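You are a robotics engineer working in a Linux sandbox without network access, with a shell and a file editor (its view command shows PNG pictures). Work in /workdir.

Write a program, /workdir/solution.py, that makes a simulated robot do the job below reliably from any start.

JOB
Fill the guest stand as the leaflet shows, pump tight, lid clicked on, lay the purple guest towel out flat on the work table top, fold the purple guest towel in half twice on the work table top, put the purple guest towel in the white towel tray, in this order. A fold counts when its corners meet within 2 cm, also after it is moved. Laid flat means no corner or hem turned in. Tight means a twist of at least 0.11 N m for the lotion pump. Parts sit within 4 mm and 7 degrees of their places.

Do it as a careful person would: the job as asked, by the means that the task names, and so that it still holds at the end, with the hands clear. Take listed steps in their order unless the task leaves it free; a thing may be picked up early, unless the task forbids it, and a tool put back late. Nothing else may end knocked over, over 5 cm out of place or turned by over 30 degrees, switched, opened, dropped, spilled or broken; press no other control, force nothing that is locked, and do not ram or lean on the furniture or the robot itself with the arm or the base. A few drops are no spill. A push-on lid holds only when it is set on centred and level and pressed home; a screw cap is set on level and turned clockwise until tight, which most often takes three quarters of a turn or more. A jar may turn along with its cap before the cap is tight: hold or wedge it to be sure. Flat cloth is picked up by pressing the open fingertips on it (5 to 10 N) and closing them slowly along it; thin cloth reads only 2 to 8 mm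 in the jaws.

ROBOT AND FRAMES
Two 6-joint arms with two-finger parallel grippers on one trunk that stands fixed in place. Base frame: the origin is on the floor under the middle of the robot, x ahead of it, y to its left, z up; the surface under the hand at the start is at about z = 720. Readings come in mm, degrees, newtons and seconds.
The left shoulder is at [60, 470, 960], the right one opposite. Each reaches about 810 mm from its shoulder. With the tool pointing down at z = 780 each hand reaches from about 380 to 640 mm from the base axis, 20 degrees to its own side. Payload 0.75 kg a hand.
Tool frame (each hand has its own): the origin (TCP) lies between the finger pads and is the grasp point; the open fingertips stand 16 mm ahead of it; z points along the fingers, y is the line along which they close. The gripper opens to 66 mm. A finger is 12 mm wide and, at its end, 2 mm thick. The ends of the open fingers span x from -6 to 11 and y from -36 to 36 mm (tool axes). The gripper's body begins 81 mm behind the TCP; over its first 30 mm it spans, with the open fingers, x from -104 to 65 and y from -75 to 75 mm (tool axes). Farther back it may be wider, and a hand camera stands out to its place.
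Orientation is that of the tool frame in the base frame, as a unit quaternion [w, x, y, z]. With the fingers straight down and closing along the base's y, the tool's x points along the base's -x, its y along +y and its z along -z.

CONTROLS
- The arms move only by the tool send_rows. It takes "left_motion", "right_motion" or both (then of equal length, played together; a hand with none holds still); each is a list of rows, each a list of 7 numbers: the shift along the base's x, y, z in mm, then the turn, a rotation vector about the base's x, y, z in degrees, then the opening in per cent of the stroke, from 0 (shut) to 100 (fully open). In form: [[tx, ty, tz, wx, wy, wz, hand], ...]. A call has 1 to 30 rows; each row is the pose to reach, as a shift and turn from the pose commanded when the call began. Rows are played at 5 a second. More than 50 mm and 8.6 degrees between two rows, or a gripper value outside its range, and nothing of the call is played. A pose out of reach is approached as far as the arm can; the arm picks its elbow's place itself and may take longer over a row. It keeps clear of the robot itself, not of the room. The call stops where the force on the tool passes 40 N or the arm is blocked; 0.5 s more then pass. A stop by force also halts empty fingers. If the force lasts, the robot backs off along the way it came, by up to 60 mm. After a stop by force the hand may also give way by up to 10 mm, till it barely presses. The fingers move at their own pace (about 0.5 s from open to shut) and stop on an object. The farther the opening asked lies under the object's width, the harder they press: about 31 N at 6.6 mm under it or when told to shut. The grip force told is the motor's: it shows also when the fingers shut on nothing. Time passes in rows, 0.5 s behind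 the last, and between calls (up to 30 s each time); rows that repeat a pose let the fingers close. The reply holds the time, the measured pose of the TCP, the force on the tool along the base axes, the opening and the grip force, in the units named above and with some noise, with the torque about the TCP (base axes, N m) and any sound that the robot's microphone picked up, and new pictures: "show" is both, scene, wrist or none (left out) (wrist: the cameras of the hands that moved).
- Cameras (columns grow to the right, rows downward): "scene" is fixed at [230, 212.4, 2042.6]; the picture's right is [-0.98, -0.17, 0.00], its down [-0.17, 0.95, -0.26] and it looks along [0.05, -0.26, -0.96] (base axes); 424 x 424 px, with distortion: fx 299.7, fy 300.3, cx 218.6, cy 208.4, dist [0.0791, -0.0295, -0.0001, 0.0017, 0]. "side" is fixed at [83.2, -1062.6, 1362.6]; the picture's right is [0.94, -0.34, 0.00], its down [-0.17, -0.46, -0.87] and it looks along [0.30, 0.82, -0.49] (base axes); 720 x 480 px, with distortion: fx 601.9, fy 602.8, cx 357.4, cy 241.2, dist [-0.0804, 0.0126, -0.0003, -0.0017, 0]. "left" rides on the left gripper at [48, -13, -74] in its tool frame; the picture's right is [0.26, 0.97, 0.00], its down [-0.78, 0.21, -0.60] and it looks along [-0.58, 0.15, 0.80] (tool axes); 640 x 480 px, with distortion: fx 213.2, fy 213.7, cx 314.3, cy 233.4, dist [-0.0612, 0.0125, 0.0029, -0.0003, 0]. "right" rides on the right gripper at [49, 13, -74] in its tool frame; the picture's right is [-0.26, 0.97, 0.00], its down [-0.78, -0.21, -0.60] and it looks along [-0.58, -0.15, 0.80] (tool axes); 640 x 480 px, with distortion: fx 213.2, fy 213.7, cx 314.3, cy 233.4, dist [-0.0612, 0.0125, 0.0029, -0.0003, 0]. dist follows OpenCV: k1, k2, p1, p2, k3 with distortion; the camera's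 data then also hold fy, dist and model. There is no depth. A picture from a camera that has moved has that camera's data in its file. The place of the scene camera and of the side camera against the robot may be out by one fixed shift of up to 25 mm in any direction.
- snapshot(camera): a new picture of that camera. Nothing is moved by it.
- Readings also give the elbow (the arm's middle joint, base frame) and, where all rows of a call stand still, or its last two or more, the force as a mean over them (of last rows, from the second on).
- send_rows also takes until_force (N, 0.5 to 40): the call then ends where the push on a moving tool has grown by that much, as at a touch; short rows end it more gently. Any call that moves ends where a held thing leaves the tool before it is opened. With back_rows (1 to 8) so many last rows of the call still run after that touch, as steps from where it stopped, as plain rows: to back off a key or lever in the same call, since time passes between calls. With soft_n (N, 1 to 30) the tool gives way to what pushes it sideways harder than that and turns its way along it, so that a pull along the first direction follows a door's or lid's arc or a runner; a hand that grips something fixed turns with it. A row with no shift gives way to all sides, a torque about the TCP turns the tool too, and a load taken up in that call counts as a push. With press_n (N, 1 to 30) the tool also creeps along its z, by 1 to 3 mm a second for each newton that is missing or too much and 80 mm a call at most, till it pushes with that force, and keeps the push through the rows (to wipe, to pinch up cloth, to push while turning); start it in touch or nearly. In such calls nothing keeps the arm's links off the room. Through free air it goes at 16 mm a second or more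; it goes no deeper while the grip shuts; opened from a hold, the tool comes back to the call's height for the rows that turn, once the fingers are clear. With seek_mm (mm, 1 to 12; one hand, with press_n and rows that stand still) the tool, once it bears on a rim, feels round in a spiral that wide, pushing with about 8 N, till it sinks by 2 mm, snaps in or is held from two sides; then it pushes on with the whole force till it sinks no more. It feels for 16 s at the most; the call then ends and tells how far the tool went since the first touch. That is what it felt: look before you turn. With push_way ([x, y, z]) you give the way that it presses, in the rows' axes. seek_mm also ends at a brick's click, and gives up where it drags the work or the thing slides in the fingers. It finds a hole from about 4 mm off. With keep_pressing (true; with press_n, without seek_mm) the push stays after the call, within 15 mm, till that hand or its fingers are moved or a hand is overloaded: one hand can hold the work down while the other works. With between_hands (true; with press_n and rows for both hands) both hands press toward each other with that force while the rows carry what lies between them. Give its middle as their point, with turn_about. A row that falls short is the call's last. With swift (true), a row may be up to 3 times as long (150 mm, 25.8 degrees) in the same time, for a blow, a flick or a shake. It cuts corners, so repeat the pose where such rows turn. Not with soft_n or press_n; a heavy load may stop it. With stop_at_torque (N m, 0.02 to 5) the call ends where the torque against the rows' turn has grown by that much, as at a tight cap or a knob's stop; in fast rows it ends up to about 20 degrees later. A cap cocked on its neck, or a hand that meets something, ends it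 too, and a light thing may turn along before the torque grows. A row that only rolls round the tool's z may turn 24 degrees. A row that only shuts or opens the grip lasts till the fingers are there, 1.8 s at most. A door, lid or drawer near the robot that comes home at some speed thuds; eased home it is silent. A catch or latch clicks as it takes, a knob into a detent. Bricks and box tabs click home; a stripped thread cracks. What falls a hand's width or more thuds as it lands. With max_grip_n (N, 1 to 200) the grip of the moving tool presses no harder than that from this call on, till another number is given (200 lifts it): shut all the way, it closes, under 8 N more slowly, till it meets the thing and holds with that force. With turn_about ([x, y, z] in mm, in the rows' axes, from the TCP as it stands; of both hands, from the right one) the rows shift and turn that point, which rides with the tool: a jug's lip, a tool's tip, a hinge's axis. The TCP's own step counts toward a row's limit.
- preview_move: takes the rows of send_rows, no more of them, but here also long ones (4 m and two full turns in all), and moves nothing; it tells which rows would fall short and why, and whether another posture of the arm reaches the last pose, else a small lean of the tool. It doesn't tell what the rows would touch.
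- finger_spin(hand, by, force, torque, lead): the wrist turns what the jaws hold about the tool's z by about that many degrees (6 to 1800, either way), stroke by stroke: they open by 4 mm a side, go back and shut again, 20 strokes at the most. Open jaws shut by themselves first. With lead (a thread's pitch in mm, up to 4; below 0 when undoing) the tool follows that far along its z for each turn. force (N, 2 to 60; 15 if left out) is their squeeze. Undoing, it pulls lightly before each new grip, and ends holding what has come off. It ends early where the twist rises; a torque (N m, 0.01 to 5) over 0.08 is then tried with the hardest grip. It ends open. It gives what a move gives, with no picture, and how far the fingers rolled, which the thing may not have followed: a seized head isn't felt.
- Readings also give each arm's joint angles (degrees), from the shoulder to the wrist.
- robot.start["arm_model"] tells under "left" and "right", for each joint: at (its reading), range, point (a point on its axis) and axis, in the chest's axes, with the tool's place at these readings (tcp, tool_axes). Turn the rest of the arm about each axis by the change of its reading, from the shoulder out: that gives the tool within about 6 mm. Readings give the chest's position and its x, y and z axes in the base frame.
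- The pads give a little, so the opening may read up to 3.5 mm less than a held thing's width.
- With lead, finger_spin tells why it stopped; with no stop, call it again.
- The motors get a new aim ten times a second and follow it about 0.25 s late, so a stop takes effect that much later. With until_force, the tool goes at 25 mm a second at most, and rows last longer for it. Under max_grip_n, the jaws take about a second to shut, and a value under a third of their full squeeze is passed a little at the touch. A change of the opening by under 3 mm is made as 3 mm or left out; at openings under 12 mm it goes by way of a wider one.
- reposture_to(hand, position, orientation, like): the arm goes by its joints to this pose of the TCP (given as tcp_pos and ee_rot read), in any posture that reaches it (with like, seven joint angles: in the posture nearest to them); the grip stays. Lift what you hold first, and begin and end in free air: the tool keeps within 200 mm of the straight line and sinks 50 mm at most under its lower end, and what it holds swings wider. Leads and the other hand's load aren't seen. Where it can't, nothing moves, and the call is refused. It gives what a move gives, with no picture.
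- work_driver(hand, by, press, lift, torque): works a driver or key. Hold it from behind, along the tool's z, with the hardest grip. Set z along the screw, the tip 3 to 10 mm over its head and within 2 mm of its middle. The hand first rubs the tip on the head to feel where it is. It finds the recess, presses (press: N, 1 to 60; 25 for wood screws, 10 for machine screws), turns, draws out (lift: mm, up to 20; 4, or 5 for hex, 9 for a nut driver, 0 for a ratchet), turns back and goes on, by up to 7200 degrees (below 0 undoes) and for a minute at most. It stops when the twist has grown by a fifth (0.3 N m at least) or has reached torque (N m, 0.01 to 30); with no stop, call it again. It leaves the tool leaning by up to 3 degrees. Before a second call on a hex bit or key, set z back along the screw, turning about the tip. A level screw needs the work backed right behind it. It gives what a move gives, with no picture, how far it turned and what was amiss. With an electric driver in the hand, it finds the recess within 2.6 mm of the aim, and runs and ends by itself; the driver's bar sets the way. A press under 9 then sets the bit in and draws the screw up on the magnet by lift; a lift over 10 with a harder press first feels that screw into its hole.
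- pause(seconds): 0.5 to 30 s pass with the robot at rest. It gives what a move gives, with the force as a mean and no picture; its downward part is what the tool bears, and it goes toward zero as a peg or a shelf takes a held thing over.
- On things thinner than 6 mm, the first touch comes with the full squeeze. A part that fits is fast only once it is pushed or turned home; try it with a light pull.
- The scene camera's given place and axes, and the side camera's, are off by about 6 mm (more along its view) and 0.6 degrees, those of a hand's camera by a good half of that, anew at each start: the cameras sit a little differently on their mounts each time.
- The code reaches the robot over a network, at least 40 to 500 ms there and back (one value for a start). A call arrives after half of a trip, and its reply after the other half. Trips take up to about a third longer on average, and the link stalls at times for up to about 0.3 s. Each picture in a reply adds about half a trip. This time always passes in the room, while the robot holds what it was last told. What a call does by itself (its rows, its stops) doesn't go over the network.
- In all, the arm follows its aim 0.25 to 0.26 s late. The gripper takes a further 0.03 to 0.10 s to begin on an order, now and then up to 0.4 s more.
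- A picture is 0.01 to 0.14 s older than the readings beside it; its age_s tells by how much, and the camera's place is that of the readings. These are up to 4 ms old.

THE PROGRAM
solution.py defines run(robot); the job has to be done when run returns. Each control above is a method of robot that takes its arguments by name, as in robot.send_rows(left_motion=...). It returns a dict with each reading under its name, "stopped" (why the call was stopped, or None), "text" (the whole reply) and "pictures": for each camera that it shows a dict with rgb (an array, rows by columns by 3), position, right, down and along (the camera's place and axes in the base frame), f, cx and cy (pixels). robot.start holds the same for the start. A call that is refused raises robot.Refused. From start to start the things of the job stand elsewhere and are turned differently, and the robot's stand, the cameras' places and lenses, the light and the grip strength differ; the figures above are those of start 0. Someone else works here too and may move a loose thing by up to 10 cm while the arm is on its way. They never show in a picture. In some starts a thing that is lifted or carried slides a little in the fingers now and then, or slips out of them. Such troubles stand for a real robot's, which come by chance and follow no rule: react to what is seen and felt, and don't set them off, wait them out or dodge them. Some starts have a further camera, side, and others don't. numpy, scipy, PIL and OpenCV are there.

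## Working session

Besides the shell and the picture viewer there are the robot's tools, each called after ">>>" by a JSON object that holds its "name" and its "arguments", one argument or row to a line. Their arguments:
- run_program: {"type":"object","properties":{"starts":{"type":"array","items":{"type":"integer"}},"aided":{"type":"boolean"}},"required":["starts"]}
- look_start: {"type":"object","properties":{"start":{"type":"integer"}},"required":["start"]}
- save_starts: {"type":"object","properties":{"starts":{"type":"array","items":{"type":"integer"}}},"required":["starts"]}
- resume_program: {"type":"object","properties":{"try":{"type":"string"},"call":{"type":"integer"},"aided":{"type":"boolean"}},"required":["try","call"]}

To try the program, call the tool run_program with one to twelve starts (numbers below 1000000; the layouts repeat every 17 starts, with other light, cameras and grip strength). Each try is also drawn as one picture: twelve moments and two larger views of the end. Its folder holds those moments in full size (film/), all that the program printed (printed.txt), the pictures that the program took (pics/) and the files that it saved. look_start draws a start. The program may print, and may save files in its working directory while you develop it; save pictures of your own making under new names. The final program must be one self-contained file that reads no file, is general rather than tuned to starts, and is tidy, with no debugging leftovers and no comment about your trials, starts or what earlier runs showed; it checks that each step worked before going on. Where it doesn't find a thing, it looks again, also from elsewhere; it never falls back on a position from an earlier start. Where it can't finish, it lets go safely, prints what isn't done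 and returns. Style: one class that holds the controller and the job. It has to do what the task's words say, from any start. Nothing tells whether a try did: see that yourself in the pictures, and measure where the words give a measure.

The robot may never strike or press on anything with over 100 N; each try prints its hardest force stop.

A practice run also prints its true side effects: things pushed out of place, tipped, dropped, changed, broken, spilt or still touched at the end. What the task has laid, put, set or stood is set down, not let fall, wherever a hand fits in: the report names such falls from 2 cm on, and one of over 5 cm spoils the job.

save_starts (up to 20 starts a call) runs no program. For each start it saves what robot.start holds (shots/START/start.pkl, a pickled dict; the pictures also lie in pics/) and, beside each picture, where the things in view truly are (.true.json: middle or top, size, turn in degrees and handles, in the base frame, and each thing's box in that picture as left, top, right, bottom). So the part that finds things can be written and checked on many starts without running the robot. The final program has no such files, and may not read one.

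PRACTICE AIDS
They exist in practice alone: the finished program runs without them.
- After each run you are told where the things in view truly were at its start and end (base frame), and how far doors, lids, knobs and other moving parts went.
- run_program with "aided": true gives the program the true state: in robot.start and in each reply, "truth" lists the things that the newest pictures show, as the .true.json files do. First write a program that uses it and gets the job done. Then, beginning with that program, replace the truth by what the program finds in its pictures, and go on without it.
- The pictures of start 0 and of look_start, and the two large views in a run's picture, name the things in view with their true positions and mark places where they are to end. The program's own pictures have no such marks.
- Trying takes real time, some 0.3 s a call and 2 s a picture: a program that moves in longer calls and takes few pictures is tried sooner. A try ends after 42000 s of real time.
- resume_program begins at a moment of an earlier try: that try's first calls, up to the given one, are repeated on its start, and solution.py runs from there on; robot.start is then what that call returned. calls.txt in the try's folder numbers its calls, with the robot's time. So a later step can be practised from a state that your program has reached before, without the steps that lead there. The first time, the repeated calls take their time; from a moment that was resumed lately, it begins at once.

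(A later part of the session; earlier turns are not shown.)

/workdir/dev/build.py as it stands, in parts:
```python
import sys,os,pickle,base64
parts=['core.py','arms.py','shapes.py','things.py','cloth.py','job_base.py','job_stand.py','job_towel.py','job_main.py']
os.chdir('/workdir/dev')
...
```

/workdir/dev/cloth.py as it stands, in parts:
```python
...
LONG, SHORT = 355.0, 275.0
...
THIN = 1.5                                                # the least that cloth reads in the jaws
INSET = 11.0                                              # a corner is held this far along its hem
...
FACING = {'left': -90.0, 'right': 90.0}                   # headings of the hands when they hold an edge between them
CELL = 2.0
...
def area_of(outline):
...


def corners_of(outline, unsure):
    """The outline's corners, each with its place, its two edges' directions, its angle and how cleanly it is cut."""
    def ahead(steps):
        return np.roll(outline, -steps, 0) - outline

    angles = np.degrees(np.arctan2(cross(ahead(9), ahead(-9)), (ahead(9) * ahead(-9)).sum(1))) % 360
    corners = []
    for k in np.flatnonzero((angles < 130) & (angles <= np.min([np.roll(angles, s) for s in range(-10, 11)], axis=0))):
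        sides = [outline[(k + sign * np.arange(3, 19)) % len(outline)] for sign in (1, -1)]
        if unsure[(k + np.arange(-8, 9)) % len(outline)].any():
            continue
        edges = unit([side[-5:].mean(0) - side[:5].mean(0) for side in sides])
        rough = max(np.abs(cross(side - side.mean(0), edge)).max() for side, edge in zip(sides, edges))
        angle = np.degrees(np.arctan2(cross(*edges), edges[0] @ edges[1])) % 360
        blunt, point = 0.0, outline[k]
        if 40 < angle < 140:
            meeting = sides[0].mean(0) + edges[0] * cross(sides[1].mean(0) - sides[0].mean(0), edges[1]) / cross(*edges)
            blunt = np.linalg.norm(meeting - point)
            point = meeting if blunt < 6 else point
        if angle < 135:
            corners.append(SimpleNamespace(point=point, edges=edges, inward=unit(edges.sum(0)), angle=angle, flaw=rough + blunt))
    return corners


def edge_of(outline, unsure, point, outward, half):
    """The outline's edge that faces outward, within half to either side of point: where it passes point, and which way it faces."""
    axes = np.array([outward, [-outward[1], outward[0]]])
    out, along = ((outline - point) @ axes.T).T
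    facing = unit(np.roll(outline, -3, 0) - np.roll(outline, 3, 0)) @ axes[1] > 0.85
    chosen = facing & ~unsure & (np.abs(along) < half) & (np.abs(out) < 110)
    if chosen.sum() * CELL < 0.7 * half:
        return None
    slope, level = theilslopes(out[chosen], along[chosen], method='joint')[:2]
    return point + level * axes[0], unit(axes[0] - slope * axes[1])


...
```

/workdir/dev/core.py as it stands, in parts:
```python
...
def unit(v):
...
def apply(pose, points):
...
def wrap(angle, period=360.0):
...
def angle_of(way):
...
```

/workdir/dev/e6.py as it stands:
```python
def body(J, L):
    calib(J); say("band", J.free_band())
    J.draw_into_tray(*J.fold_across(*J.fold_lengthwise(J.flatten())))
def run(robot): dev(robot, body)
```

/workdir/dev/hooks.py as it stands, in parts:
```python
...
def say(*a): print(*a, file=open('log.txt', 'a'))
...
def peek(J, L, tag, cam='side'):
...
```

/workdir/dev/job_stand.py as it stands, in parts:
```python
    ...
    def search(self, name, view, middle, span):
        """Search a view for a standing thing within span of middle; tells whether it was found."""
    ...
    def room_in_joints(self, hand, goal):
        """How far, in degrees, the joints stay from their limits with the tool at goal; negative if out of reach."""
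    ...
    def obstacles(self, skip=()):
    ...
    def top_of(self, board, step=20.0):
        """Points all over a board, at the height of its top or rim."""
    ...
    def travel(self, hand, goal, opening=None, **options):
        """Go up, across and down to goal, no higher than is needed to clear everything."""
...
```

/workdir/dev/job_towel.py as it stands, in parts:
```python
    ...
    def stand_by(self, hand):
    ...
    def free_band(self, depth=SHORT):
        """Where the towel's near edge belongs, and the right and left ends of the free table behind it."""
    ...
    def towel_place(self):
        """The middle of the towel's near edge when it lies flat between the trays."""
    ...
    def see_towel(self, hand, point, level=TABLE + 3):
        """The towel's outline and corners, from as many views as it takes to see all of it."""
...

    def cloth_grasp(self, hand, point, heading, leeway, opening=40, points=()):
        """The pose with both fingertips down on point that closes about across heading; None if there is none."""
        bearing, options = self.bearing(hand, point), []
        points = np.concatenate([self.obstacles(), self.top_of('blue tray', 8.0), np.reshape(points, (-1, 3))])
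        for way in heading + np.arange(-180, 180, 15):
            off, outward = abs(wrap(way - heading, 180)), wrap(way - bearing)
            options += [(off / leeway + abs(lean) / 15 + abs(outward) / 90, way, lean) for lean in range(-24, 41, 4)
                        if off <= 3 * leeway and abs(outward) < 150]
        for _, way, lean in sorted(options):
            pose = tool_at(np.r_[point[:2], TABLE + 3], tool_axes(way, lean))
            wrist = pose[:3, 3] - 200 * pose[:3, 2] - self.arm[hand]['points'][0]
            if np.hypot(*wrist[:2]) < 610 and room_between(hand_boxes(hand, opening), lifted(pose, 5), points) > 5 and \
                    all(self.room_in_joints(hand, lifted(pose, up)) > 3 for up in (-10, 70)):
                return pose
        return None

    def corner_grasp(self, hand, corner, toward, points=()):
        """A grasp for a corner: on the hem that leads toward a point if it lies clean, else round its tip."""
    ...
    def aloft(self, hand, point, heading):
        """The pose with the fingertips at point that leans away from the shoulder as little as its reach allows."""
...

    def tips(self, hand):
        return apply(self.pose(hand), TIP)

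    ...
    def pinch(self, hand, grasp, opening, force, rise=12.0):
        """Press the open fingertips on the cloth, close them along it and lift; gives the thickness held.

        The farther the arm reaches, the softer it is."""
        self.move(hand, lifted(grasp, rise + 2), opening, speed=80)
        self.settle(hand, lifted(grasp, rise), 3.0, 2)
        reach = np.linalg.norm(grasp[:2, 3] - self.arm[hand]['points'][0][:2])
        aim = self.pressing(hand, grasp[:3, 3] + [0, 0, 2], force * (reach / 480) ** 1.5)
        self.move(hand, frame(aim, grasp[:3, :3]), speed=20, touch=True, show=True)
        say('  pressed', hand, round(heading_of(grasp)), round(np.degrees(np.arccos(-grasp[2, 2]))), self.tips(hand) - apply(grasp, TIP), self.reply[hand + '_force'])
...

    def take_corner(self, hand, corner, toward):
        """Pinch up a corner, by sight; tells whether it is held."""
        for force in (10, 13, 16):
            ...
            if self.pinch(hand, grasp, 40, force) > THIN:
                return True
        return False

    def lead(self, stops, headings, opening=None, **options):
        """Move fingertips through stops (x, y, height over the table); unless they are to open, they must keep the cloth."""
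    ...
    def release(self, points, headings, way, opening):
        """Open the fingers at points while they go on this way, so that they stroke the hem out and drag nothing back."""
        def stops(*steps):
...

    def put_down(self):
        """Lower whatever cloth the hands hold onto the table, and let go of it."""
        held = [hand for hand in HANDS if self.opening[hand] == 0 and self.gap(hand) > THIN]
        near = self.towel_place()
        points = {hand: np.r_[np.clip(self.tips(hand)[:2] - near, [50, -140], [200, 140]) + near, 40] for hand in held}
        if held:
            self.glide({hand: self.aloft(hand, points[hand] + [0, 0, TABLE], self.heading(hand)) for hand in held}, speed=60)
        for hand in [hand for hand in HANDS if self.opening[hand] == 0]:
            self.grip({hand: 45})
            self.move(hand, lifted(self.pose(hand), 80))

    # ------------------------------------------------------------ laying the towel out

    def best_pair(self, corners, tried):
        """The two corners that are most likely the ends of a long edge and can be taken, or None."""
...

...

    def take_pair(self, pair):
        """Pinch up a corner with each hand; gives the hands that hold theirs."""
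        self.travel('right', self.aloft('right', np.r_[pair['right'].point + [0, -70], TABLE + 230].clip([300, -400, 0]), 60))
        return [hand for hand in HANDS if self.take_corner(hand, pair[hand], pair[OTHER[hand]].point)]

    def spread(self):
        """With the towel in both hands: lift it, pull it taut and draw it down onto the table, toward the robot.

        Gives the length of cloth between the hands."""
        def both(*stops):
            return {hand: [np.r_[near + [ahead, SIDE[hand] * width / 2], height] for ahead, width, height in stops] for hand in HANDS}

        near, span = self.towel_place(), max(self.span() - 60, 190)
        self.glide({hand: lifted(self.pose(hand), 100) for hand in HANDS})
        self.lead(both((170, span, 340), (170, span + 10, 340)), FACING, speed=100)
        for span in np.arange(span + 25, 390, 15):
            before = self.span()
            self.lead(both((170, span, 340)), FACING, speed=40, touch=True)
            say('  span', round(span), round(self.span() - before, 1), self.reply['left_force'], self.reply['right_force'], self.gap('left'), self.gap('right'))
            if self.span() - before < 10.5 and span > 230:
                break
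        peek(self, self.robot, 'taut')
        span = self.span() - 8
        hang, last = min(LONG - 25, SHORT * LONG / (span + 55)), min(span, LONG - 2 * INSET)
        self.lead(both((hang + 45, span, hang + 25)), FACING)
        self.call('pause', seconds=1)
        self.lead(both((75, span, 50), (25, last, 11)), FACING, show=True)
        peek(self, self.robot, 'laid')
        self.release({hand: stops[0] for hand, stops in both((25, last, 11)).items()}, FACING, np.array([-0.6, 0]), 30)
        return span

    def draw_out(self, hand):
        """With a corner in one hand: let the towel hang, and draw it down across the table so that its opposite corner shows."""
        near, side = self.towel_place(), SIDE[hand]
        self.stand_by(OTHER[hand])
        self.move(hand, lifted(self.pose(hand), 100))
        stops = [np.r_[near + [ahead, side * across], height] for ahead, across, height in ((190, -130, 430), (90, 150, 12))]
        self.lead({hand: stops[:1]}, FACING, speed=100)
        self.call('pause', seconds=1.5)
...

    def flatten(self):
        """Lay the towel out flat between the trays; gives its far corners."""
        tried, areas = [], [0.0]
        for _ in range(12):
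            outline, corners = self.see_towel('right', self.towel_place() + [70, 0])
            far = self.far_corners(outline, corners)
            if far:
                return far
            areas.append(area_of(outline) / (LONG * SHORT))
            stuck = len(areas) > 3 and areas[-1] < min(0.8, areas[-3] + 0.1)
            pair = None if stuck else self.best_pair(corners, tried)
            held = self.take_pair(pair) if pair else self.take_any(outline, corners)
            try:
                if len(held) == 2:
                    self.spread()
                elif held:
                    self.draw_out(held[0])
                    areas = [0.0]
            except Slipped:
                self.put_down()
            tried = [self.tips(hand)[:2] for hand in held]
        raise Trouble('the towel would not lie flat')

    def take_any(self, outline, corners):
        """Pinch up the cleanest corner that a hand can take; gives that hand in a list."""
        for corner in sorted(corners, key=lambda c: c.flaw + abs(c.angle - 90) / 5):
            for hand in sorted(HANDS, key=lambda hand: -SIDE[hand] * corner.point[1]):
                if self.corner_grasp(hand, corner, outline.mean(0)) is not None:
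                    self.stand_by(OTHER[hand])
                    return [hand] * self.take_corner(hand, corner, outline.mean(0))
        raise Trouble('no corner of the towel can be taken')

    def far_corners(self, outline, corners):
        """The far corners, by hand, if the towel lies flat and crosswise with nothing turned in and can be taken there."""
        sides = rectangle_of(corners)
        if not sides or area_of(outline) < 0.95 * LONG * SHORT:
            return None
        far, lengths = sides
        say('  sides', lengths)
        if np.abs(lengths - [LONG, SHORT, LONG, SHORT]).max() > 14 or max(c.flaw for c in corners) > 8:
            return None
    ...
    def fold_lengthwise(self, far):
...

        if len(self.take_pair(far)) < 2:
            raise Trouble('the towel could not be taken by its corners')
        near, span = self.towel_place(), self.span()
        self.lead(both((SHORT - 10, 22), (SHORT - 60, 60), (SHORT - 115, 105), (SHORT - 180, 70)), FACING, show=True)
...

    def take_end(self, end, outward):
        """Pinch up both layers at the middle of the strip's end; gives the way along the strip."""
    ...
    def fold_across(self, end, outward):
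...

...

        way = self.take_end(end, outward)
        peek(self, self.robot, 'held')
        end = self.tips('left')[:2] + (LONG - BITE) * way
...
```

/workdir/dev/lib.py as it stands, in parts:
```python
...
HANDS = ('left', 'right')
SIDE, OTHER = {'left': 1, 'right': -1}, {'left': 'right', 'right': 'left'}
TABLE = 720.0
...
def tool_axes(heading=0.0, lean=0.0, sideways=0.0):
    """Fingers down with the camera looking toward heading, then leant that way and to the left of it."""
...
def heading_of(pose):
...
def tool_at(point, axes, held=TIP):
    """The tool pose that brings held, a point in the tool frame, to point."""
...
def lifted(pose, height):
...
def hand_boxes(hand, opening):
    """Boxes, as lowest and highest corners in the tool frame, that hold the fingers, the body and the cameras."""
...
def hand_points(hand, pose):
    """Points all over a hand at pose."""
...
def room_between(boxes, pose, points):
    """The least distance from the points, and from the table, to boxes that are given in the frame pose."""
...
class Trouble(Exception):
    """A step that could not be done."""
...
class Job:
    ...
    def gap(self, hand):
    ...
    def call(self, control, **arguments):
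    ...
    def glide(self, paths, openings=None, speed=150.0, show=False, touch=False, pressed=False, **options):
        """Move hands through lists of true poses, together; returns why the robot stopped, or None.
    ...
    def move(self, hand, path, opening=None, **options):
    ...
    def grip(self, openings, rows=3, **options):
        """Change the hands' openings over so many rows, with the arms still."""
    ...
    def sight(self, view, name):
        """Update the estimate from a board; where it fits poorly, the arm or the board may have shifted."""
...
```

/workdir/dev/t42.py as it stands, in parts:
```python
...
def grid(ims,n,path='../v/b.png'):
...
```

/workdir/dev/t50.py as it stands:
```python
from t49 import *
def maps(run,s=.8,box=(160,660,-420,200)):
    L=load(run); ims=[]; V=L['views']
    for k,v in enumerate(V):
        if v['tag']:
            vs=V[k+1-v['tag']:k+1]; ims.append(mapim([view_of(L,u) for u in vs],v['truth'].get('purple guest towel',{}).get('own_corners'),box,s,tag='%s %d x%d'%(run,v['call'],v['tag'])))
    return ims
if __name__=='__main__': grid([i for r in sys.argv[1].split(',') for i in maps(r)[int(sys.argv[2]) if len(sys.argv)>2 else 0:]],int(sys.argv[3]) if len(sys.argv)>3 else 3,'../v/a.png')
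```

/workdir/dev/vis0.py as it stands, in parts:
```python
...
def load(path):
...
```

```bash
cd /workdir/dev && cat > ed.py <<'E'
import re
def sub(f,a,b,n=1):
    s=open(f).read(); assert s.count(a)>=1 and (n!=1 or s.count(a)==1),(s.count(a),a); open(f,'w').write(s.replace(a,b))
def method(f,name,new):
    """replace a def (method or function) by new text"""
    s=open(f).read(); m=re.search(r'^( *)def %s\(.*?(?=\n+\1(?:def |# ---|@)|\n\n\n|\Z)'%name,s,re.S|re.M); assert m,name
    t=s[:m.start()]+new.strip('\n')+s[m.end():]
    if not new.strip(): t=s[:m.start()].rstrip('\n')+s[m.end():]
    open(f,'w').write(t.rstrip('\n')+'\n')
def show(f,*names):
    s=open(f).read()
    for name in names: print(re.search(r'^( *)def %s\(.*?(?=\n+\1(?:def |# ---|@)|\n\n\n|\Z)'%name,s,re.S|re.M).group(0)+'\n')
if __name__=='__main__':
    import sys; show(sys.argv[1],*sys.argv[2:])
E
python - <<'E'
from ed import *
f='job_towel.py'
sub('cloth.py',"angle=angle, flaw=rough + blunt))","angle=angle,\n                                           flaw=rough + blunt, index=k))")
sub('cloth.py','''def edge_of(''','''def doubt_in(corner):
    """How little a corner of the outline looks like one of the towel's own."""
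    return corner.flaw + max((corner.angle - 100) / 3, (80 - corner.angle) / 12, 0)


def hems_of(outline, corners):
    """The pairs of corners that a hem along the outline may join; under a hem inside it, nothing could be drawn out."""
    return [(a, b) for a in corners for b in corners
            if np.linalg.norm(a.point - b.point) > 170 and (b.index - a.index) % len(outline) * CELL < LONG + 30]


def edge_of(''')
method(f,'cloth_grasp','''
    def cloth_grasp(self, hand, point, heading, leeway, opening=40, points=()):
        """The pose with both fingertips down on point that closes about across heading; None if there is none."""
        bearing, options = self.bearing(hand, point), []
        points = np.concatenate([self.obstacles(), self.top_of('blue tray', 8.0), np.reshape(points, (-1, 3))])
        for way in heading + np.arange(-180, 180, 15):
            off, outward = abs(wrap(way - heading, 180)), abs(wrap(way - bearing))
            cost = off / leeway + outward / 90 + 1.5 * (abs(wrap(way - heading)) > 90)
            options += [(cost + abs(lean) / 15, way, lean) for lean in range(-24, 41, 4) if off <= 3 * leeway and outward < 150]
        for _, way, lean in sorted(options):
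            pose = tool_at(np.r_[point[:2], TABLE + 3], tool_axes(way, lean))
            if self.reach(hand, apply(pose, [0, 0, -200])) < 610 and room_between(hand_boxes(hand, opening), lifted(pose, 5), points) > 5 \\
                    and all(self.room_in_joints(hand, lifted(pose, up)) > 3 for up in (-10, 70)):
                return pose
        return None
''')
sub(f,'''    def tips(self, hand):''','''    def reach(self, hand, point):
        return np.linalg.norm(point[..., :2] - self.arm[hand]['points'][0][:2], axis=-1)

    def tips(self, hand):''')
sub(f,'''        reach = np.linalg.norm(grasp[:2, 3] - self.arm[hand]['points'][0][:2])
''','')
sub(f,"force * (reach / 480) ** 1.5","force * (self.reach(hand, grasp[:3, 3]) / 480) ** 1.5")
method(f,'best_pair','''
    def hands_for(self, ends):
        """Which hand takes which of two corners; None if they cannot both be taken."""
        for left, right in sorted((ends, ends[::-1]), key=lambda pair: self.reach('left', pair[0].point) + self.reach('right', pair[1].point)):
            grasp = self.corner_grasp('left', left, right.point)
            if grasp is not None and left.point[1] > right.point[1] - 40:
                taken = np.concatenate([hand_points('left', lifted(grasp, up)) for up in (-60, 0, 40)])
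                if self.corner_grasp('right', right, left.point, taken) is not None:
                    return {'left': left, 'right': right}
        return None

    def fetch(self, ends):
        """With one hand, draw one of two corners to where the other hand can take it; tells whether there was a way."""
        hand = min(HANDS, key=lambda hand: sum(self.reach(hand, end.point) for end in ends))
        corner, pivot = sorted(ends, key=lambda end: SIDE[hand] * end.point[1])
        for depth in (17, 40, 65, 90):
            grasp = self.cloth_grasp(hand, corner.point + depth * corner.inward, angle_of(corner.inward), 30)
            if grasp is not None:
                break
        near, right, left = self.free_band()
        spots = np.mgrid[near + 30:near + 330:10, right + 45:left - 45:10].reshape(2, -1).T
        spots = spots[(self.reach(OTHER[hand], spots) < 615) & (self.reach(hand, spots) < 680)]
        if grasp is None or not len(spots) or self.reach(OTHER[hand], corner.point) < 615:
            return False
        spot = min(spots, key=lambda spot: np.linalg.norm(spot - corner.point) / 2 + abs(np.linalg.norm(spot - pivot.point) + 50 - LONG))
        self.stand_by(OTHER[hand])
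        self.travel(hand, lifted(grasp, 75), 40)
        if self.pinch(hand, grasp, 40, 12) > THIN:
            heading, way = {hand: heading_of(grasp)}, unit(spot - corner.point)
            self.lead({hand: [np.r_[self.tips(hand)[:2], 50], np.r_[spot - 20 * way, 40], np.r_[spot, 12]]}, heading)
            self.release({hand: np.r_[spot, 12]}, heading, np.zeros(2), 36)
        return True
''')
method(f,'spread','''
    def spread(self):
        """With the towel in both hands: lift it, pull it taut and draw it down onto the table, toward the robot.

        Each hand faces along the hem as it did when it took it, so that no corner is twisted. Gives the length of
        cloth between the hands."""
        def both(*stops):
            return {hand: [np.r_[near + [ahead, SIDE[hand] * width / 2], height] for ahead, width, height in stops] for hand in HANDS}

        near, span, headings, lifts = self.towel_place(), np.clip(self.span() - 50, 190, 280), {}, {}
        for hand in HANDS:
            away = abs(wrap(self.heading(hand) - angle_of(self.tips(OTHER[hand]) - self.tips(hand)))) > 110
            headings[hand], bearing = FACING[hand] + SIDE[hand] * 165 * away, self.bearing(hand, self.tips(hand))
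            halfway = (bearing + wrap(self.heading(hand) - bearing) + headings[hand]) / 2
            lifts[hand] = [lifted(self.pose(hand), 60), self.aloft(hand, self.tips(hand) + [0, 0, 130], halfway)]
        self.glide(lifts)
        self.lead(both((170, span, 340), (170, span + 10, 340)), headings, speed=100)
        for span in np.arange(span + 25, 385, 15):
            before = self.span()
            self.lead(both((170, span, 340)), headings, speed=40, touch=True)
            say('  span', round(span), round(self.span() - before, 1), self.gap('left'), self.gap('right'))
            if self.span() - before < 9.8:
                break
        peek(self, self.robot, 'taut %s' % headings)
        span = self.span() - 8
        hang, last = min(LONG - 25, SHORT * LONG / (span + 55)), min(span, LONG - 2 * INSET)
        self.lead(both((min(hang + 45, 310), span, hang + 25)), headings)
        self.call('pause', seconds=1)
        self.lead(both((75, span, 50), (25, last, 11)), headings, show=True)
        peek(self, self.robot, 'laid')
        self.release({hand: stops[0] for hand, stops in both((25, last, 11)).items()}, headings, np.array([-0.6, 0]), 30)
        return span
''')
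method(f,'flatten','''
    def flatten(self):
        """Lay the towel out flat between the trays; gives its far corners.

        It takes a long hem to do so. After a short hem or a diagonal, one of the two corners is kept and one changed."""
        def cost(ends):
            kept = sum(np.linalg.norm(end.point - point) < 70 for end in ends for point in wrong)
            return sum(map(doubt_in, ends)) + abs(np.linalg.norm(ends[0].point - ends[1].point) - LONG) / 5 + 30 * (kept != 1)

        wrong, areas = [], []
        for _ in range(16):
            outline, corners = self.see_towel('right', self.towel_place() + [70, 0])
            far = self.far_corners(outline, corners)
            if far:
                return far
            areas.append(area_of(outline) / (LONG * SHORT))
            pairs = sorted(hems_of(outline, corners), key=cost)
            pairs += sorted(((a, b) for a, b in combinations(corners, 2) if np.linalg.norm(a.point - b.point) > 170), key=cost)
            stuck = sum(abs(area - areas[-1]) < 0.015 and area < 0.9 for area in areas[-4:-1]) // 2
            try:
                wrong = self.lay_out(pairs[stuck:], corners, wrong)
            except Trouble as trouble:
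                print(trouble)
                self.put_down()
        raise Trouble('the towel would not lie flat')

    def lay_out(self, pairs, corners, wrong):
        """Spread the towel by the first pair of corners that can be had, else by one; gives where a wrong pair was left."""
        for ends in pairs:
            pair = self.hands_for(ends)
            if pair:
                self.take_pair(pair)
                return [] if SHORT < self.spread() < LONG else [self.tips(hand)[:2] for hand in HANDS]
            if self.fetch(ends):
                return wrong
        for corner in sorted(corners, key=doubt_in):
            for hand in sorted(HANDS, key=lambda hand: self.reach(hand, corner.point)):
                if self.corner_grasp(hand, corner, corner.point) is not None:
                    self.draw_out(hand, corner)
                    return []
        raise Trouble('no corner of the towel can be taken')
''')
method(f,'take_any','')
method(f,'take_pair','''
    def take_pair(self, pair):
        self.travel('right', self.aloft('right', np.r_[pair['right'].point + [0, -70], TABLE + 230].clip([300, -400, 0], [520, -250, 2000]), 60))
        for hand in HANDS:
            self.take_corner(hand, pair[hand], pair[OTHER[hand]].point)
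''')
sub(f,'''Pinch up a corner, by sight; tells whether it is held.''','Pinch up a corner, by sight.')
sub(f,'''                return True
        return False

    def lead''','''                return
        raise Trouble('a corner of the towel could not be taken')

    def lead''')
sub(f,'''    def draw_out(self, hand):
        """With a corner in one hand: let the towel hang, and draw it down across the table so that its opposite corner shows."""
        near, side = self.towel_place(), SIDE[hand]
        self.stand_by(OTHER[hand])
''','''    def draw_out(self, hand, corner):
        """Let the towel hang by one corner, and draw it down across the table so that its opposite corner shows."""
        near, side = self.towel_place(), SIDE[hand]
        self.stand_by(OTHER[hand])
        self.take_corner(hand, corner, corner.point)
''')
sub(f,'''        if len(self.take_pair(far)) < 2:
            raise Trouble('the towel could not be taken by its corners')
''','''        self.take_pair(far)
''')
sub(f,'''        way = self.take_end(end, outward)
''','''        self.stand_by('right')
        way = self.take_end(end, outward)
''')
E
head -14 core.py; python ed.py job_stand.py travel way_round obstacles
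```

```text
from types import SimpleNamespace

import cv2
import numpy as np
from scipy.spatial.transform import Rotation
from scipy.stats import theilslopes


# ---------------------------------------------------------------- geometry

def unit(v):
    v = np.asarray(v, float)
    return v / np.maximum(np.linalg.norm(v, axis=-1, keepdims=True), 1e-9)

    def travel(self, hand, goal, opening=None, **options):
        """Go up, across and down to goal, no higher than is needed to clear everything."""
        start, points = self.pose(hand), np.r_[self.obstacles(), hand_points(OTHER[hand], self.pose(OTHER[hand]))]
        size = max(self.gap(hand), opening or 0)
        steps = int(2 + np.abs(offset(goal, start) / [15, 15, 1e3, 10, 10, 10]).max())
        for height in np.arange(min(start[2, 3], goal[2, 3]), 1100, 8.0):
            tops = [lifted(pose, max(0, height - pose[2, 3])) for pose in (start, goal)]
            way = self.way_round(hand, *tops)
            poses = along_path(way, np.linspace(0, 1, len(way)), np.linspace(0, 1, steps + 1))
            if min(self.room(hand, pose, size, points, True) for pose in poses) > 9:
                break
        stopped = self.move(hand, way + [goal], opening, **options)
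        if stopped:
            self.move(hand, lifted(self.pose(hand), 40))
            raise Trouble(f'the {hand} arm was stopped: {stopped}')

    def way_round(self, hand, start, goal):
        """Poses from start to goal that turn the hand the way round which its wrist allows."""
        bearings = [self.bearing(hand, pose[:3, 3] - 200 * pose[:3, 2]) for pose in (start, goal)]
        ends = [bearing + wrap(heading_of(pose) - bearing) for bearing, pose in zip(bearings, (start, goal))]
        unturned = frame(goal[:3, 3], turn([0, 0, ends[0] - ends[1]]) @ goal[:3, :3])
        shares = np.linspace(0, 1, 2 + int(abs(ends[1] - ends[0]) / 45))
        return [frame(pose[:3, 3], turn([0, 0, share * (ends[1] - ends[0])]) @ pose[:3, :3])
                for pose, share in zip(along_path([start, unturned], [0, 1], shares), shares)]

    def obstacles(self, skip=()):
        points = [[(PEDESTAL[0] - back, y, z) for y in range(-650, 650, 20)
                   for back, z in ((0, PEDESTAL[1]), (0, PEDESTAL[1] - 25), (25, PEDESTAL[1]), (50, PEDESTAL[1]))]]
        if self.cylinders(skip):
            points.append(surface_of(self.cylinders(skip)))
        return np.concatenate(points + [self.top_of(board) for board in ('stand', 'white tray') if board in self.known])
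```

```bash
cd /workdir/dev && python - <<'E'
from ed import *
sub('core.py',"from types import","from itertools import combinations\nfrom types import")
method('job_towel.py','put_down','''
    def put_down(self):
        """Lower whatever cloth the hands hold onto the table, and let go of it."""
        shut, near = [hand for hand in HANDS if self.opening[hand] == 0], self.towel_place()
        high = {hand: np.r_[np.clip(self.tips(hand)[:2] - near, [50, -140], [120, 140]) + near, TABLE + 30]
                for hand in shut if self.gap(hand) > THIN and self.tips(hand)[2] > TABLE + 50}
        if high:
            self.glide({hand: self.aloft(hand, high[hand], self.heading(hand)) for hand in high}, speed=60)
        for hand in shut:
            self.grip({hand: 45})
            self.move(hand, lifted(self.pose(hand), 80))
''')
E
python build.py e6.py
```

```text
(no output)
```

>>> {"name": "run_program", "arguments": {
  "starts": [13,16],
  "aided": true
}}

```text
start 13: the program ran to its end; ended at 875 s after 275 calls; force stops 0; side effects: none; picture: runs/041_start13/film.png
truly, at the start (base frame, mm): guest stand middle [460.0, -490.0, 745.0], turned -90.0 degrees; round soap dish middle [325.0, -415.0, 739.0], turned -90.0 degrees; round rose soap middle [260.0, -415.0, 736.0], turned -90.0 degrees; tooth mug middle [326.0, -488.0, 763.0], turned -90.0 degrees; guest toothbrush middle [225.0, -506.0, 736.0], turned 0.0 degrees; lotion flask middle [261.0, -472.0, 763.0], turned -90.0 degrees; cotton wool pot middle [266.0, -533.0, 745.0], turned -90.0 degrees; lotion pump middle [318.0, -570.0, 759.0], turned -90.0 degrees; wooden pot lid middle [428.0, -542.0, 756.0], turned -90.0 degrees; purple guest towel middle [376.0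, -170.0, 739.0], its own corners [[294.0, -81.0, 724.0], [369.0, -193.0, 723.0], [294.0, -280.0, 723.0], [506.0, -142.0, 723.0]], 30% lying open; work table top top [550.0, -138.0, 720.0], turned -90.0 degrees; guest towel tray top [363.0, 159.0, 725.0], turned -92.0 degrees; toiletries tray middle [278.0, -490.0, 745.0], turned -90.0 degrees; white towel tray middle [363.0, 159.0, 735.0], turned -92.0 degrees
truly, at the end (base frame, mm): guest stand middle [460.0, -490.0, 745.0], turned -90.0 degrees; round soap dish middle [325.0, -415.0, 739.0], turned -90.0 degrees; round rose soap middle [260.0, -415.0, 736.0], turned -90.0 degrees; tooth mug middle [326.0, -488.0, 763.0], turned -90.0 degrees; guest toothbrush middle [225.0, -506.0, 736.0], turned 0.0 degrees; lotion flask middle [261.0, -472.0, 763.0], turned -90.0 degrees; cotton wool pot middle [266.0, -533.0, 745.0], turned -90.0 degrees; lotion pump middle [318.0, -570.0, 759.0], turned -90.0 degrees; wooden pot lid middle [428.0, -542.0, 756.0], turned -90.0 degrees; purple guest towel middle [325.0, -157.0, 730.0], its own corners [[256.0, 41.0, 746.0], [344.0, -70.0, 752.0], [401.0, -322.0, 725.0], [171.0, -198.0, 723.0]], 49% lying open; work table top top [550.0, -138.0, 720.0], turned -90.0 degrees; guest towel tray top [363.0, 159.0, 725.0], turned -92.0 degrees; white towel tray middle [363.0, 159.0, 735.0], turned -92.0 degrees; toiletries tray middle [278.0, -490.0, 745.0], turned -90.0 degrees; shipping carton left bottom flap middle [410.0, 310.0, 528.0], turned to 0.0 degrees (shut 90.0, open 0.0)
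truly, parts that move: shipping carton left wall turns from 90 (shut) to 0 (open) degrees: 2 at the start, 2 to 2 on the way, 2 at the end; shipping carton left bottom flap turns from 90 (shut) to 0 (open) degrees: 0 at the start, 0 to 0 on the way, 0 at the end
the right arm was stopped: the way is out of reach
the right arm was stopped: the way is out of reach
the right arm was stopped: the way is out of reach
the right arm was stopped: the way is out of reach
the right arm was stopped: the way is out of reach
the right arm was stopped: the way is out of reach
the right arm was stopped: the way is out of reach
the right arm was stopped: the way is out of reach
the right arm was stopped: the way is out of reach
the right arm was stopped: the way is out of reach
CRASH Trouble('the towel would not lie flat')

start 16: the program ran to its end; ended at 388 s after 136 calls; force stops 0; side effects: guest towel purple is still touched; picture: runs/041_start16/film.png
truly, at the start (base frame, mm): guest stand middle [560.0, -340.0, 745.0], turned -90.0 degrees; round soap dish middle [425.0, -265.0, 739.0], turned -90.0 degrees; round rose soap middle [360.0, -265.0, 736.0], turned -90.0 degrees; tooth mug middle [426.0, -338.0, 763.0], turned -90.0 degrees; guest toothbrush middle [325.0, -356.0, 736.0], turned 0.0 degrees; lotion flask middle [361.0, -322.0, 763.0], turned -90.0 degrees; cotton wool pot middle [366.0, -383.0, 745.0], turned -90.0 degrees; lotion pump middle [418.0, -420.0, 759.0], turned -90.0 degrees; wooden pot lid middle [528.0, -392.0, 756.0], turned -90.0 degrees; purple guest towel middle [476.0, -20.0, 739.0], its own corners [[394.0, 69.0, 724.0], [469.0, -43.0, 723.0], [394.0, -130.0, 723.0], [606.0, 8.0, 723.0]], 30% lying open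; work table top top [650.0, 12.0, 720.0], turned -90.0 degrees; guest towel tray top [482.0, 339.0, 725.0], turned -86.0 degrees; toiletries tray middle [378.0, -340.0, 745.0], turned -90.0 degrees; white towel tray middle [482.0, 339.0, 735.0], turned -86.0 degrees
truly, at the end (base frame, mm): guest stand middle [560.0, -340.0, 745.0], turned -90.0 degrees; round soap dish middle [425.0, -265.0, 739.0], turned -90.0 degrees; round rose soap middle [360.0, -265.0, 736.0], turned -90.0 degrees; tooth mug middle [426.0, -338.0, 763.0], turned -90.0 degrees; guest toothbrush middle [325.0, -356.0, 736.0], turned 0.0 degrees; lotion flask middle [361.0, -322.0, 763.0], turned -90.0 degrees; cotton wool pot middle [366.0, -383.0, 745.0], turned -90.0 degrees; lotion pump middle [418.0, -420.0, 759.0], turned -90.0 degrees; wooden pot lid middle [528.0, -392.0, 756.0], turned -90.0 degrees; purple guest towel middle [364.0, -124.0, 732.0], its own corners [[317.0, -205.0, 738.0], [316.0, -230.0, 743.0], [315.0, -224.0, 723.0], [318.0, -193.0, 749.0]], 28% lying open; work table top top [650.0, 12.0, 720.0], turned -90.0 degrees; guest towel tray top [482.0, 339.0, 725.0], turned -86.0 degrees; toiletries tray middle [378.0, -340.0, 745.0], turned -90.0 degrees
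an arm was stopped: stopped in row 3 (right hand): the arm was blocked (hand on the other arm); the commanded pose is now the measured one
CRASH Trouble('an arm was stopped: the way is out of reach')
```

```bash
cd /workdir/runs && for s in 13 16; do echo == $s; grep -v '  span' 041_start$s/log.txt | grep -v '^  File\|^    ' | cut -c1-200 | head -70; done
```

```text
== 13
band (252.0, np.float64(-374.40114413441785), np.float64(37.75733396039418))
outline 0.28 [([295, -280], 83, 3), ([513, -142], 75, 9), ([363, -91], 113, 10), ([299, -76], 7, 3)]
seen 9 (9) [[294, -81, 724], [369, -193, 723], [294, -280, 723], [506, -142, 723]] 0.3 778.0 gap 66.0 66.0
  pressed right 31 0 [2.  2.1 3.2] [2.6, 1.0, 15.9]
  closed 6.1
outline 0.32 [([388, -247], 20, 4), ([405, -256], 121, 5), ([454, -269], 89, 3), ([462, -116], 14, 1), ([487, -10], 90, 2), ([448, 26], 101, 4), ([304, -58], 79, 6)]
seen 20 (20) [[305, -58, 723], [375, -182, 723], [454, -266, 723], [490, -7, 723]] 0.35 781.0 gap 66.0 65.8
  pressed left -54 4 [1.7 0.2 1.1] [-2.0, 4.9, 11.0]
  closed 3.8
  pressed right 163 0 [0.6 0.5 1.6] [0.1, 0.3, 15.9]
  closed 4.3
taut {'left': np.float64(-90.0), 'right': np.float64(90.0)} 47 (47) [[419, 37, 1046], [429, -230, 864], [424, -360, 1060], [408, -90, 892]] 0.27 1086.0 gap 3.8 4.2
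laid 51 (51) [[285, 24, 722], [478, -252, 723], [269, -341, 739], [410, -106, 723]] 0.43 759.0 gap 3.8 4.2
outline 0.44 [([263, -367], 88, 5), ([476, -257], 95, 3), ([271, 19], 47, 16)]
seen 57 (57) [[274, 26, 723], [478, -253, 723], [261, -361, 723], [410, -106, 723]] 0.47 759.0 gap 66.0 65.8
  pressed left -66 0 [-1.7  4.  -1.8] [-4.7, 9.1, 15.6]
  closed 3.9
  pressed right 114 0 [-2.3 -1.9  0.3] [-3.8, -2.2, 16.6]
  closed 4.2
taut {'left': np.float64(-90.0), 'right': np.float64(90.0)} 78 (78) [[410, 24, 1064], [421, -343, 1060], [402, -353, 833], [419, -215, 1007]] 0.16 1092.0 gap 3.8 4.0
laid 82 (82) [[276, 14, 742], [265, -341, 739], [493, -367, 731], [322, -226, 734]] 0.45 763.0 gap 3.4 4.0
  STOP 84 None ["right hand out of reach, approached as far as the arm can: row 3 (row 3: the arm would meet the robot's body; short by 7.0 mm and 0.0 degrees)"]
outline 0.56 [([168, -229], 84, 6), ([228, -344], 95, 3), ([489, -365], 49, 7), ([245, -4], 54, 2)]
seen 90 (90) [[245, 8, 747], [230, -340, 735], [492, -367, 731], [173, -224, 723]] 0.59 749.0 gap 66.0 65.8
  pressed right 42 12 [-2.1 -0.   1.6] [-1.9, -0.9, 21.1]
  closed 0.0
outline 0.56 [([168, -229], 83, 5), ([225, -343], 79, 4), ([490, -369], 48, 9), ([237, 3], 49, 4)]
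seen 100 (100) [[236, 2, 750], [226, -340, 734], [490, -369, 729], [172, -225, 723]] 0.59 751.0 gap 66.0 65.8
  pressed right 41 12 [-2.2 -1.   1.6] [-1.3, -2.2, 11.0]
  closed 4.2
outline 0.44 [([169, -212], 82, 6), ([411, -322], 126, 8), ([448, -319], 96, 3), ([245, 16], 44, 10)]
seen 113 (113) [[245, 16, 746], [331, -80, 749], [406, -324, 723], [174, -208, 723]] 0.47 755.0 gap 66.0 66.0
  STOP 115 None ["right hand out of reach, approached as far as the arm can: row 16 (row 16: the arm would meet the robot's body; short by 9.0 mm and 0.0 degrees)"]
outline 0.43 [([169, -213], 81, 7), ([411, -322], 129, 8), ([448, -319], 94, 4), ([243, 14], 45, 9)]
seen 120 (120) [[245, 16, 746], [331, -80, 749], [406, -324, 723], [174, -208, 723]] 0.47 755.0 gap 66.0 66.0
  STOP 123 None ["right hand out of reach, approached as far as the arm can: row 6 (row 6: the arm would meet the robot's body; short by 10.0 mm and 0.0 degrees)"]
  STOP 124 None ["right hand out of reach, approached as far as the arm can: row 1 (row 1: the arm would meet the robot's body; short by 9.0 mm and 1.0 degrees)"]
  STOP 125 None ["right hand out of reach, approached as far as the arm can: row 1 (row 1: the arm would meet the robot's body; short by 10.0 mm and 1.0 degrees)"]
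  STOP 126 None ["right hand out of reach, approached as far as the arm can: row 1 (row 1: the arm would meet the robot's body; short by 9.0 mm and 1.0 degrees)"]
  pressed right -158 36 [ 6.1  5.9 30.1] [1.2, 1.6, 2.5]
  closed 0.0
outline 0.44 [([412, -323], 127, 8), ([450, -319], 91, 5), ([240, 21], 44, 7), ([169, -213], 81, 7)]
seen 132 (132) [[245, 16, 746], [331, -80, 749], [406, -324, 723], [174, -208, 723]] 0.47 755.0 gap 66.0 64.6
  pressed left -55 8 [-1.5  2.2 -0.8] [-4.8, 10.0, 14.8]
  closed 4.0
  STOP 141 None ["right hand out of reach, approached as far as the arm can: row 11 (row 11: the arm would meet the robot's body; short by 7.0 mm and 1.0 degrees)"]
outline 0.45 [([170, -212], 82, 6), ([450, -331], 83, 5), ([255, 27], 31, 1)]
seen 148 (148) [[255, 25, 740], [335, -78, 748], [406, -324, 723], [173, -208, 723]] 0.48 753.0 gap 65.0 64.6
  pressed left -90 0 [-0.1  5.  -1.7] [-1.2, 0.1, 13.7]
  closed 2.9
  STOP 156 None ["right hand out of reach, approached as far as the arm can: row 13 (row 13: the arm would meet the robot's body; short by 8.0 mm and 0.0 degrees)"]
outline 0.45 [([168, -209], 81, 6), ([406, -321], 132, 10), ([448, -319], 94, 4), ([256, 36], 21, 2)]
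seen 164 (164) [[255, 30, 742], [338, -76, 749], [406, -324, 723], [172, -205, 723]] 0.48 753.0 gap 63.9 64.6
  pressed left -97 8 [ 0.8 -0.4 -0.5] [-0.8, 1.9, 12.8]
  closed 3.1
  STOP 174 None ["right hand out of reach, approached as far as the arm can: row 11 (row 11: the arm would meet the robot's body; short by 21.0 mm and 2.0 degrees)"]
outline 0.45 [([450, -332], 80, 6), ([250, 34], 21, 2), ([170, -210], 83, 5)]
seen 182 (182) [[248, 31, 743], [338, -74, 751], [405, -324, 724], [172, -206, 723]] 0.48 752.0 gap 66.0 64.6
  pressed left -50 4 [-1.3  5.2 -1. ] [-0.9, 2.5, 16.2]
  closed 3.3
  STOP 190 None ["right hand out of reach, approached as far as the arm can: row 13 (row 13: the arm would meet the robot's body; short by 19.0 mm and 0.0 degrees)"]
outline 0.45 [([404, -321], 131, 10), ([446, -319], 93, 5), ([253, 36], 19, 1), ([167, -207], 79, 7)]
seen 198 (198) [[255, 34, 746], [341, -73, 751], [404, -324, 724], [172, -202, 723]] 0.49 752.0 gap 66.0 64.6
  pressed left -68 4 [ 0.2  3.  -0.6] [-2.7, 7.1, 15.3]
  STOP 204 None []
  closed 5.1
  STOP 206 None ["right hand out of reach, approached as far as the arm can: row 11 (row 11: the arm would meet the robot's body; short by 18.0 mm and 1.0 degrees)"]
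outline 0.46 [([448, -334], 78, 5), ([249, 33], 17, 2), ([168, -207], 82, 6)]
seen 214 (214) [[247, 33, 745], [340, -73, 751], [404, -324, 724], [172, -203, 723]] 0.48 752.0 gap 65.0 64.6
  pressed left -46 0 [-0.5  1.7 -0.9] [0.1, -2.0, 13.3]
== 16
band (np.float64(277.11067323038344), np.float64(-225.36210332945615), np.float64(219.8029040601553))
outline 0.3 [([391, -133], 83, 4), ([625, 11], 66, 10), ([391, 67], 45, 14)]
seen 7 (7) [[394, 69, 724], [469, -43, 723], [394, -130, 723], [606, 8, 723]] 0.3 778.0 gap 66.0 66.0
  pressed right 25 36 [1.7 3.  5.4] [5.1, 5.6, 10.8]
  STOP 12 stopped in row 4 (right hand): the held thing left the tool; the commanded pose is now the measured one ['stopped in row 4 (right hand): the held thing left the tool; the commanded pose is n
  closed 0.0
outline 0.3 [([392, -137], 82, 5), ([628, 5], 67, 9), ([392, 69], 39, 4)]
seen 14 (14) [[394, 69, 724], [469, -43, 723], [396, -133, 723], [610, 14, 724]] 0.3 774.0 gap 66.0 66.0
  pressed right 30 36 [3.  1.2 5.4] [0.0, -0.6, 11.6]
  closed 3.7
outline 0.28 [([441, -158], 83, 4), ([592, 35], 69, 10), ([375, 78], 16, 2)]
seen 25 (25) [[376, 77, 724], [465, -40, 723], [443, -154, 723], [588, 40, 729]] 0.27 776.0 gap 66.0 66.0
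  pressed left -29 0 [-1.5  3.  -3.1] [-3.9, 4.8, 11.8]
  closed 2.4
  pressed right 114 0 [-0.6 -0.  -0.8] [-5.9, -5.3, 10.9]
  closed 3.7
taut {'left': np.float64(-90.0), 'right': np.float64(90.0)} 41 (41) [[441, 114, 1066], [461, -71, 834], [450, -126, 1069], [459, 96, 866]] 0.17 1091.0 gap 2.4 3.4
laid 46 (46) [[319, 124, 735], [511, -75, 723], [328, -135, 744], [483, 88, 723]] 0.35 764.0 gap 2.4 3.4
  STOP 48 None []
  STOP 49 stopped in row 3 (right hand): the arm was blocked (hand on the other arm); the commanded pose is now the measured one ['stops so far: 1', 'stopped in row 3 (right hand): the arm was blocked
outline 0.38 [([306, -104], 116, 4), ([305, -138], 87, 3), ([514, 86], 94, 2), ([282, 108], 32, 1)]
seen 53 (53) [[287, 110, 732], [511, -75, 723], [307, -132, 732], [483, 88, 723]] 0.38 761.0 gap 66.0 65.6
  pressed left -90 8 [-0.3 -1.4  2.9] [-3.5, 5.1, 13.9]
  closed 4.4
  pressed right 8 0 [ 0.3 -0.1  0.4] [0.7, -1.1, 12.0]
  closed 4.8
  STOP 68 None ['right hand out of reach, approached as far as the arm can: row 13 (row 13: the arm is stretched; short by 5.0 mm and 1.0 degrees)', 'stops so far: 1']
taut {'left': np.float64(-90.0), 'right': np.float64(90.0)} 78 (78) [[435, 199, 858], [457, -150, 823], [453, -179, 1068], [463, 172, 1052]] 0.11 1083.0 gap 4.4 4.8
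laid 82 (82) [[509, 199, 723], [545, -154, 723], [308, -182, 745], [323, 168, 731]] 0.85 755.0 gap 4.4 4.8
outline 1.01 [([272, -193], 89, 5), ([543, -154], 96, 3), ([505, 196], 93, 4), ([228, 159], 85, 4)]
seen 89 (89) [[510, 198, 723], [545, -154, 723], [274, -187, 723], [236, 162, 718]] 1.0 730.0 gap 66.0 64.3
  sides [352.  279.7 354.3 273.7]
  pressed left -82 0 [0.7 0.8 2.7] [-4.2, 3.6, 13.8]
  closed 4.1
  pressed right 95 0 [4.3 4.2 0.5] [4.6, 2.9, 6.8]
  closed 4.1
top 104 (104) [[376, 168, 789], [380, -173, 789], [306, -184, 723], [303, 172, 723]] 0.51 803.0 gap 3.7 4.1
down 106 (106) [[326, 164, 731], [331, -183, 733], [299, -163, 728], [299, 168, 723]] 0.46 749.0 gap 4.1 4.1
outline 0.49 [([313, -199], 97, 12), ([423, -195], 83, 5), ([420, 175], 75, 5), ([282, 160], 95, 4)]
seen 111 (111) [[288, 157, 737], [313, -192, 739], [300, -177, 723], [299, 168, 723]] 0.5 742.0 gap 64.3 65.6
  strip [142.6 373.4]
  pressed left 2 0 [0.7 0.3 2.5] [-4.5, 5.0, 11.8]
  closed 8.2
held 119 (119) [[297, 153, 773], [304, -183, 735], [300, -176, 723], [317, 170, 740]] 0.47 773.0 gap 8.2 65.6
top 121 (121) [[300, -29, 839], [304, -155, 735], [300, -149, 723], [326, -2, 812]] 0.28 839.0 gap 8.2 65.6
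  short 15.399880591909572 7.14397949548666 -88.01368074829006
down 123 (123) [[304, -125, 764], [305, -168, 735], [301, -160, 723], [320, -88, 746]] 0.26 776.0 gap 8.2 65.6
  short 16.93358502643712 1.586211171576835 -87.96860768523203
down 126 (126) [[311, -138, 766], [306, -180, 735], [303, -173, 723], [324, -103, 746]] 0.26 778.0 gap 7.5 65.6
  short 11.568675188955481 -3.269860185819779 -86.15363259567862
down 129 (129) [[312, -156, 767], [307, -193, 735], [304, -186, 723], [324, -124, 746]] 0.25 777.0 gap 7.1 65.6
  short 9.73894536822371 -11.067450258980237 -71.52412866683687
down 132 (132) [[305, -164, 761], [306, -205, 735], [304, -198, 723], [321, -132, 746]] 0.26 780.0 gap 7.1 65.6
  STOP 135 None ['stops so far: 1']
  STOP 136 None ['stops so far: 1']
Traceback (most recent call last):
<run_path>.Trouble: an arm was stopped: the way is out of reach
```

```bash
cd /workdir/dev && python - <<'E'
from t50 import *
a=maps('041_start13')[:4]; b=maps('041_start16',box=(180,680,-300,320))
grid(a+[b[0]]+b[2:],5,'../v/a.png')
for run in ('041_start16',):
  L=load(run)
  for k,c in enumerate(L['log']):
    for l in c['reply']['text'].split('\n'):
        if 'out of reach' in l: print(k+1,l[50:200],c['reply']['left_tcp_pos'],c['reply']['right_tcp_pos'])
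E
```

```text
48 rm can: row 7 (row 7: the arm would meet the other arm; short by 9.0 mm and 1.0 degrees) [292.4, 117.7, 758.3] [297.3, -106.0, 773.6]
49 rm can: row 3 (row 3: the arm would meet the other arm; short by 4.0 mm and 0.0 degrees) [294.8, 116.4, 770.7] [299.0, -105.6, 786.7]
68 arm can: row 13 (row 13: the arm is stretched; short by 5.0 mm and 1.0 degrees) [448.3, 98.6, 1054.5] [456.8, -92.5, 1072.8]
135 rm can: row 8 (row 8: joint 2 at its end (1 is at the shoulder); short by 3.0 mm and 4.0 degrees) [349.2, -179.4, 785.2] [356.1, -360.3, 997.9]
136 rm can: row 6 (row 6: joint 4 at its end (1 is at the shoulder); short by 14.0 mm and 3.0 degrees) [345.3, -164.7, 761.0] [356.1, -360.4, 997.9]
```

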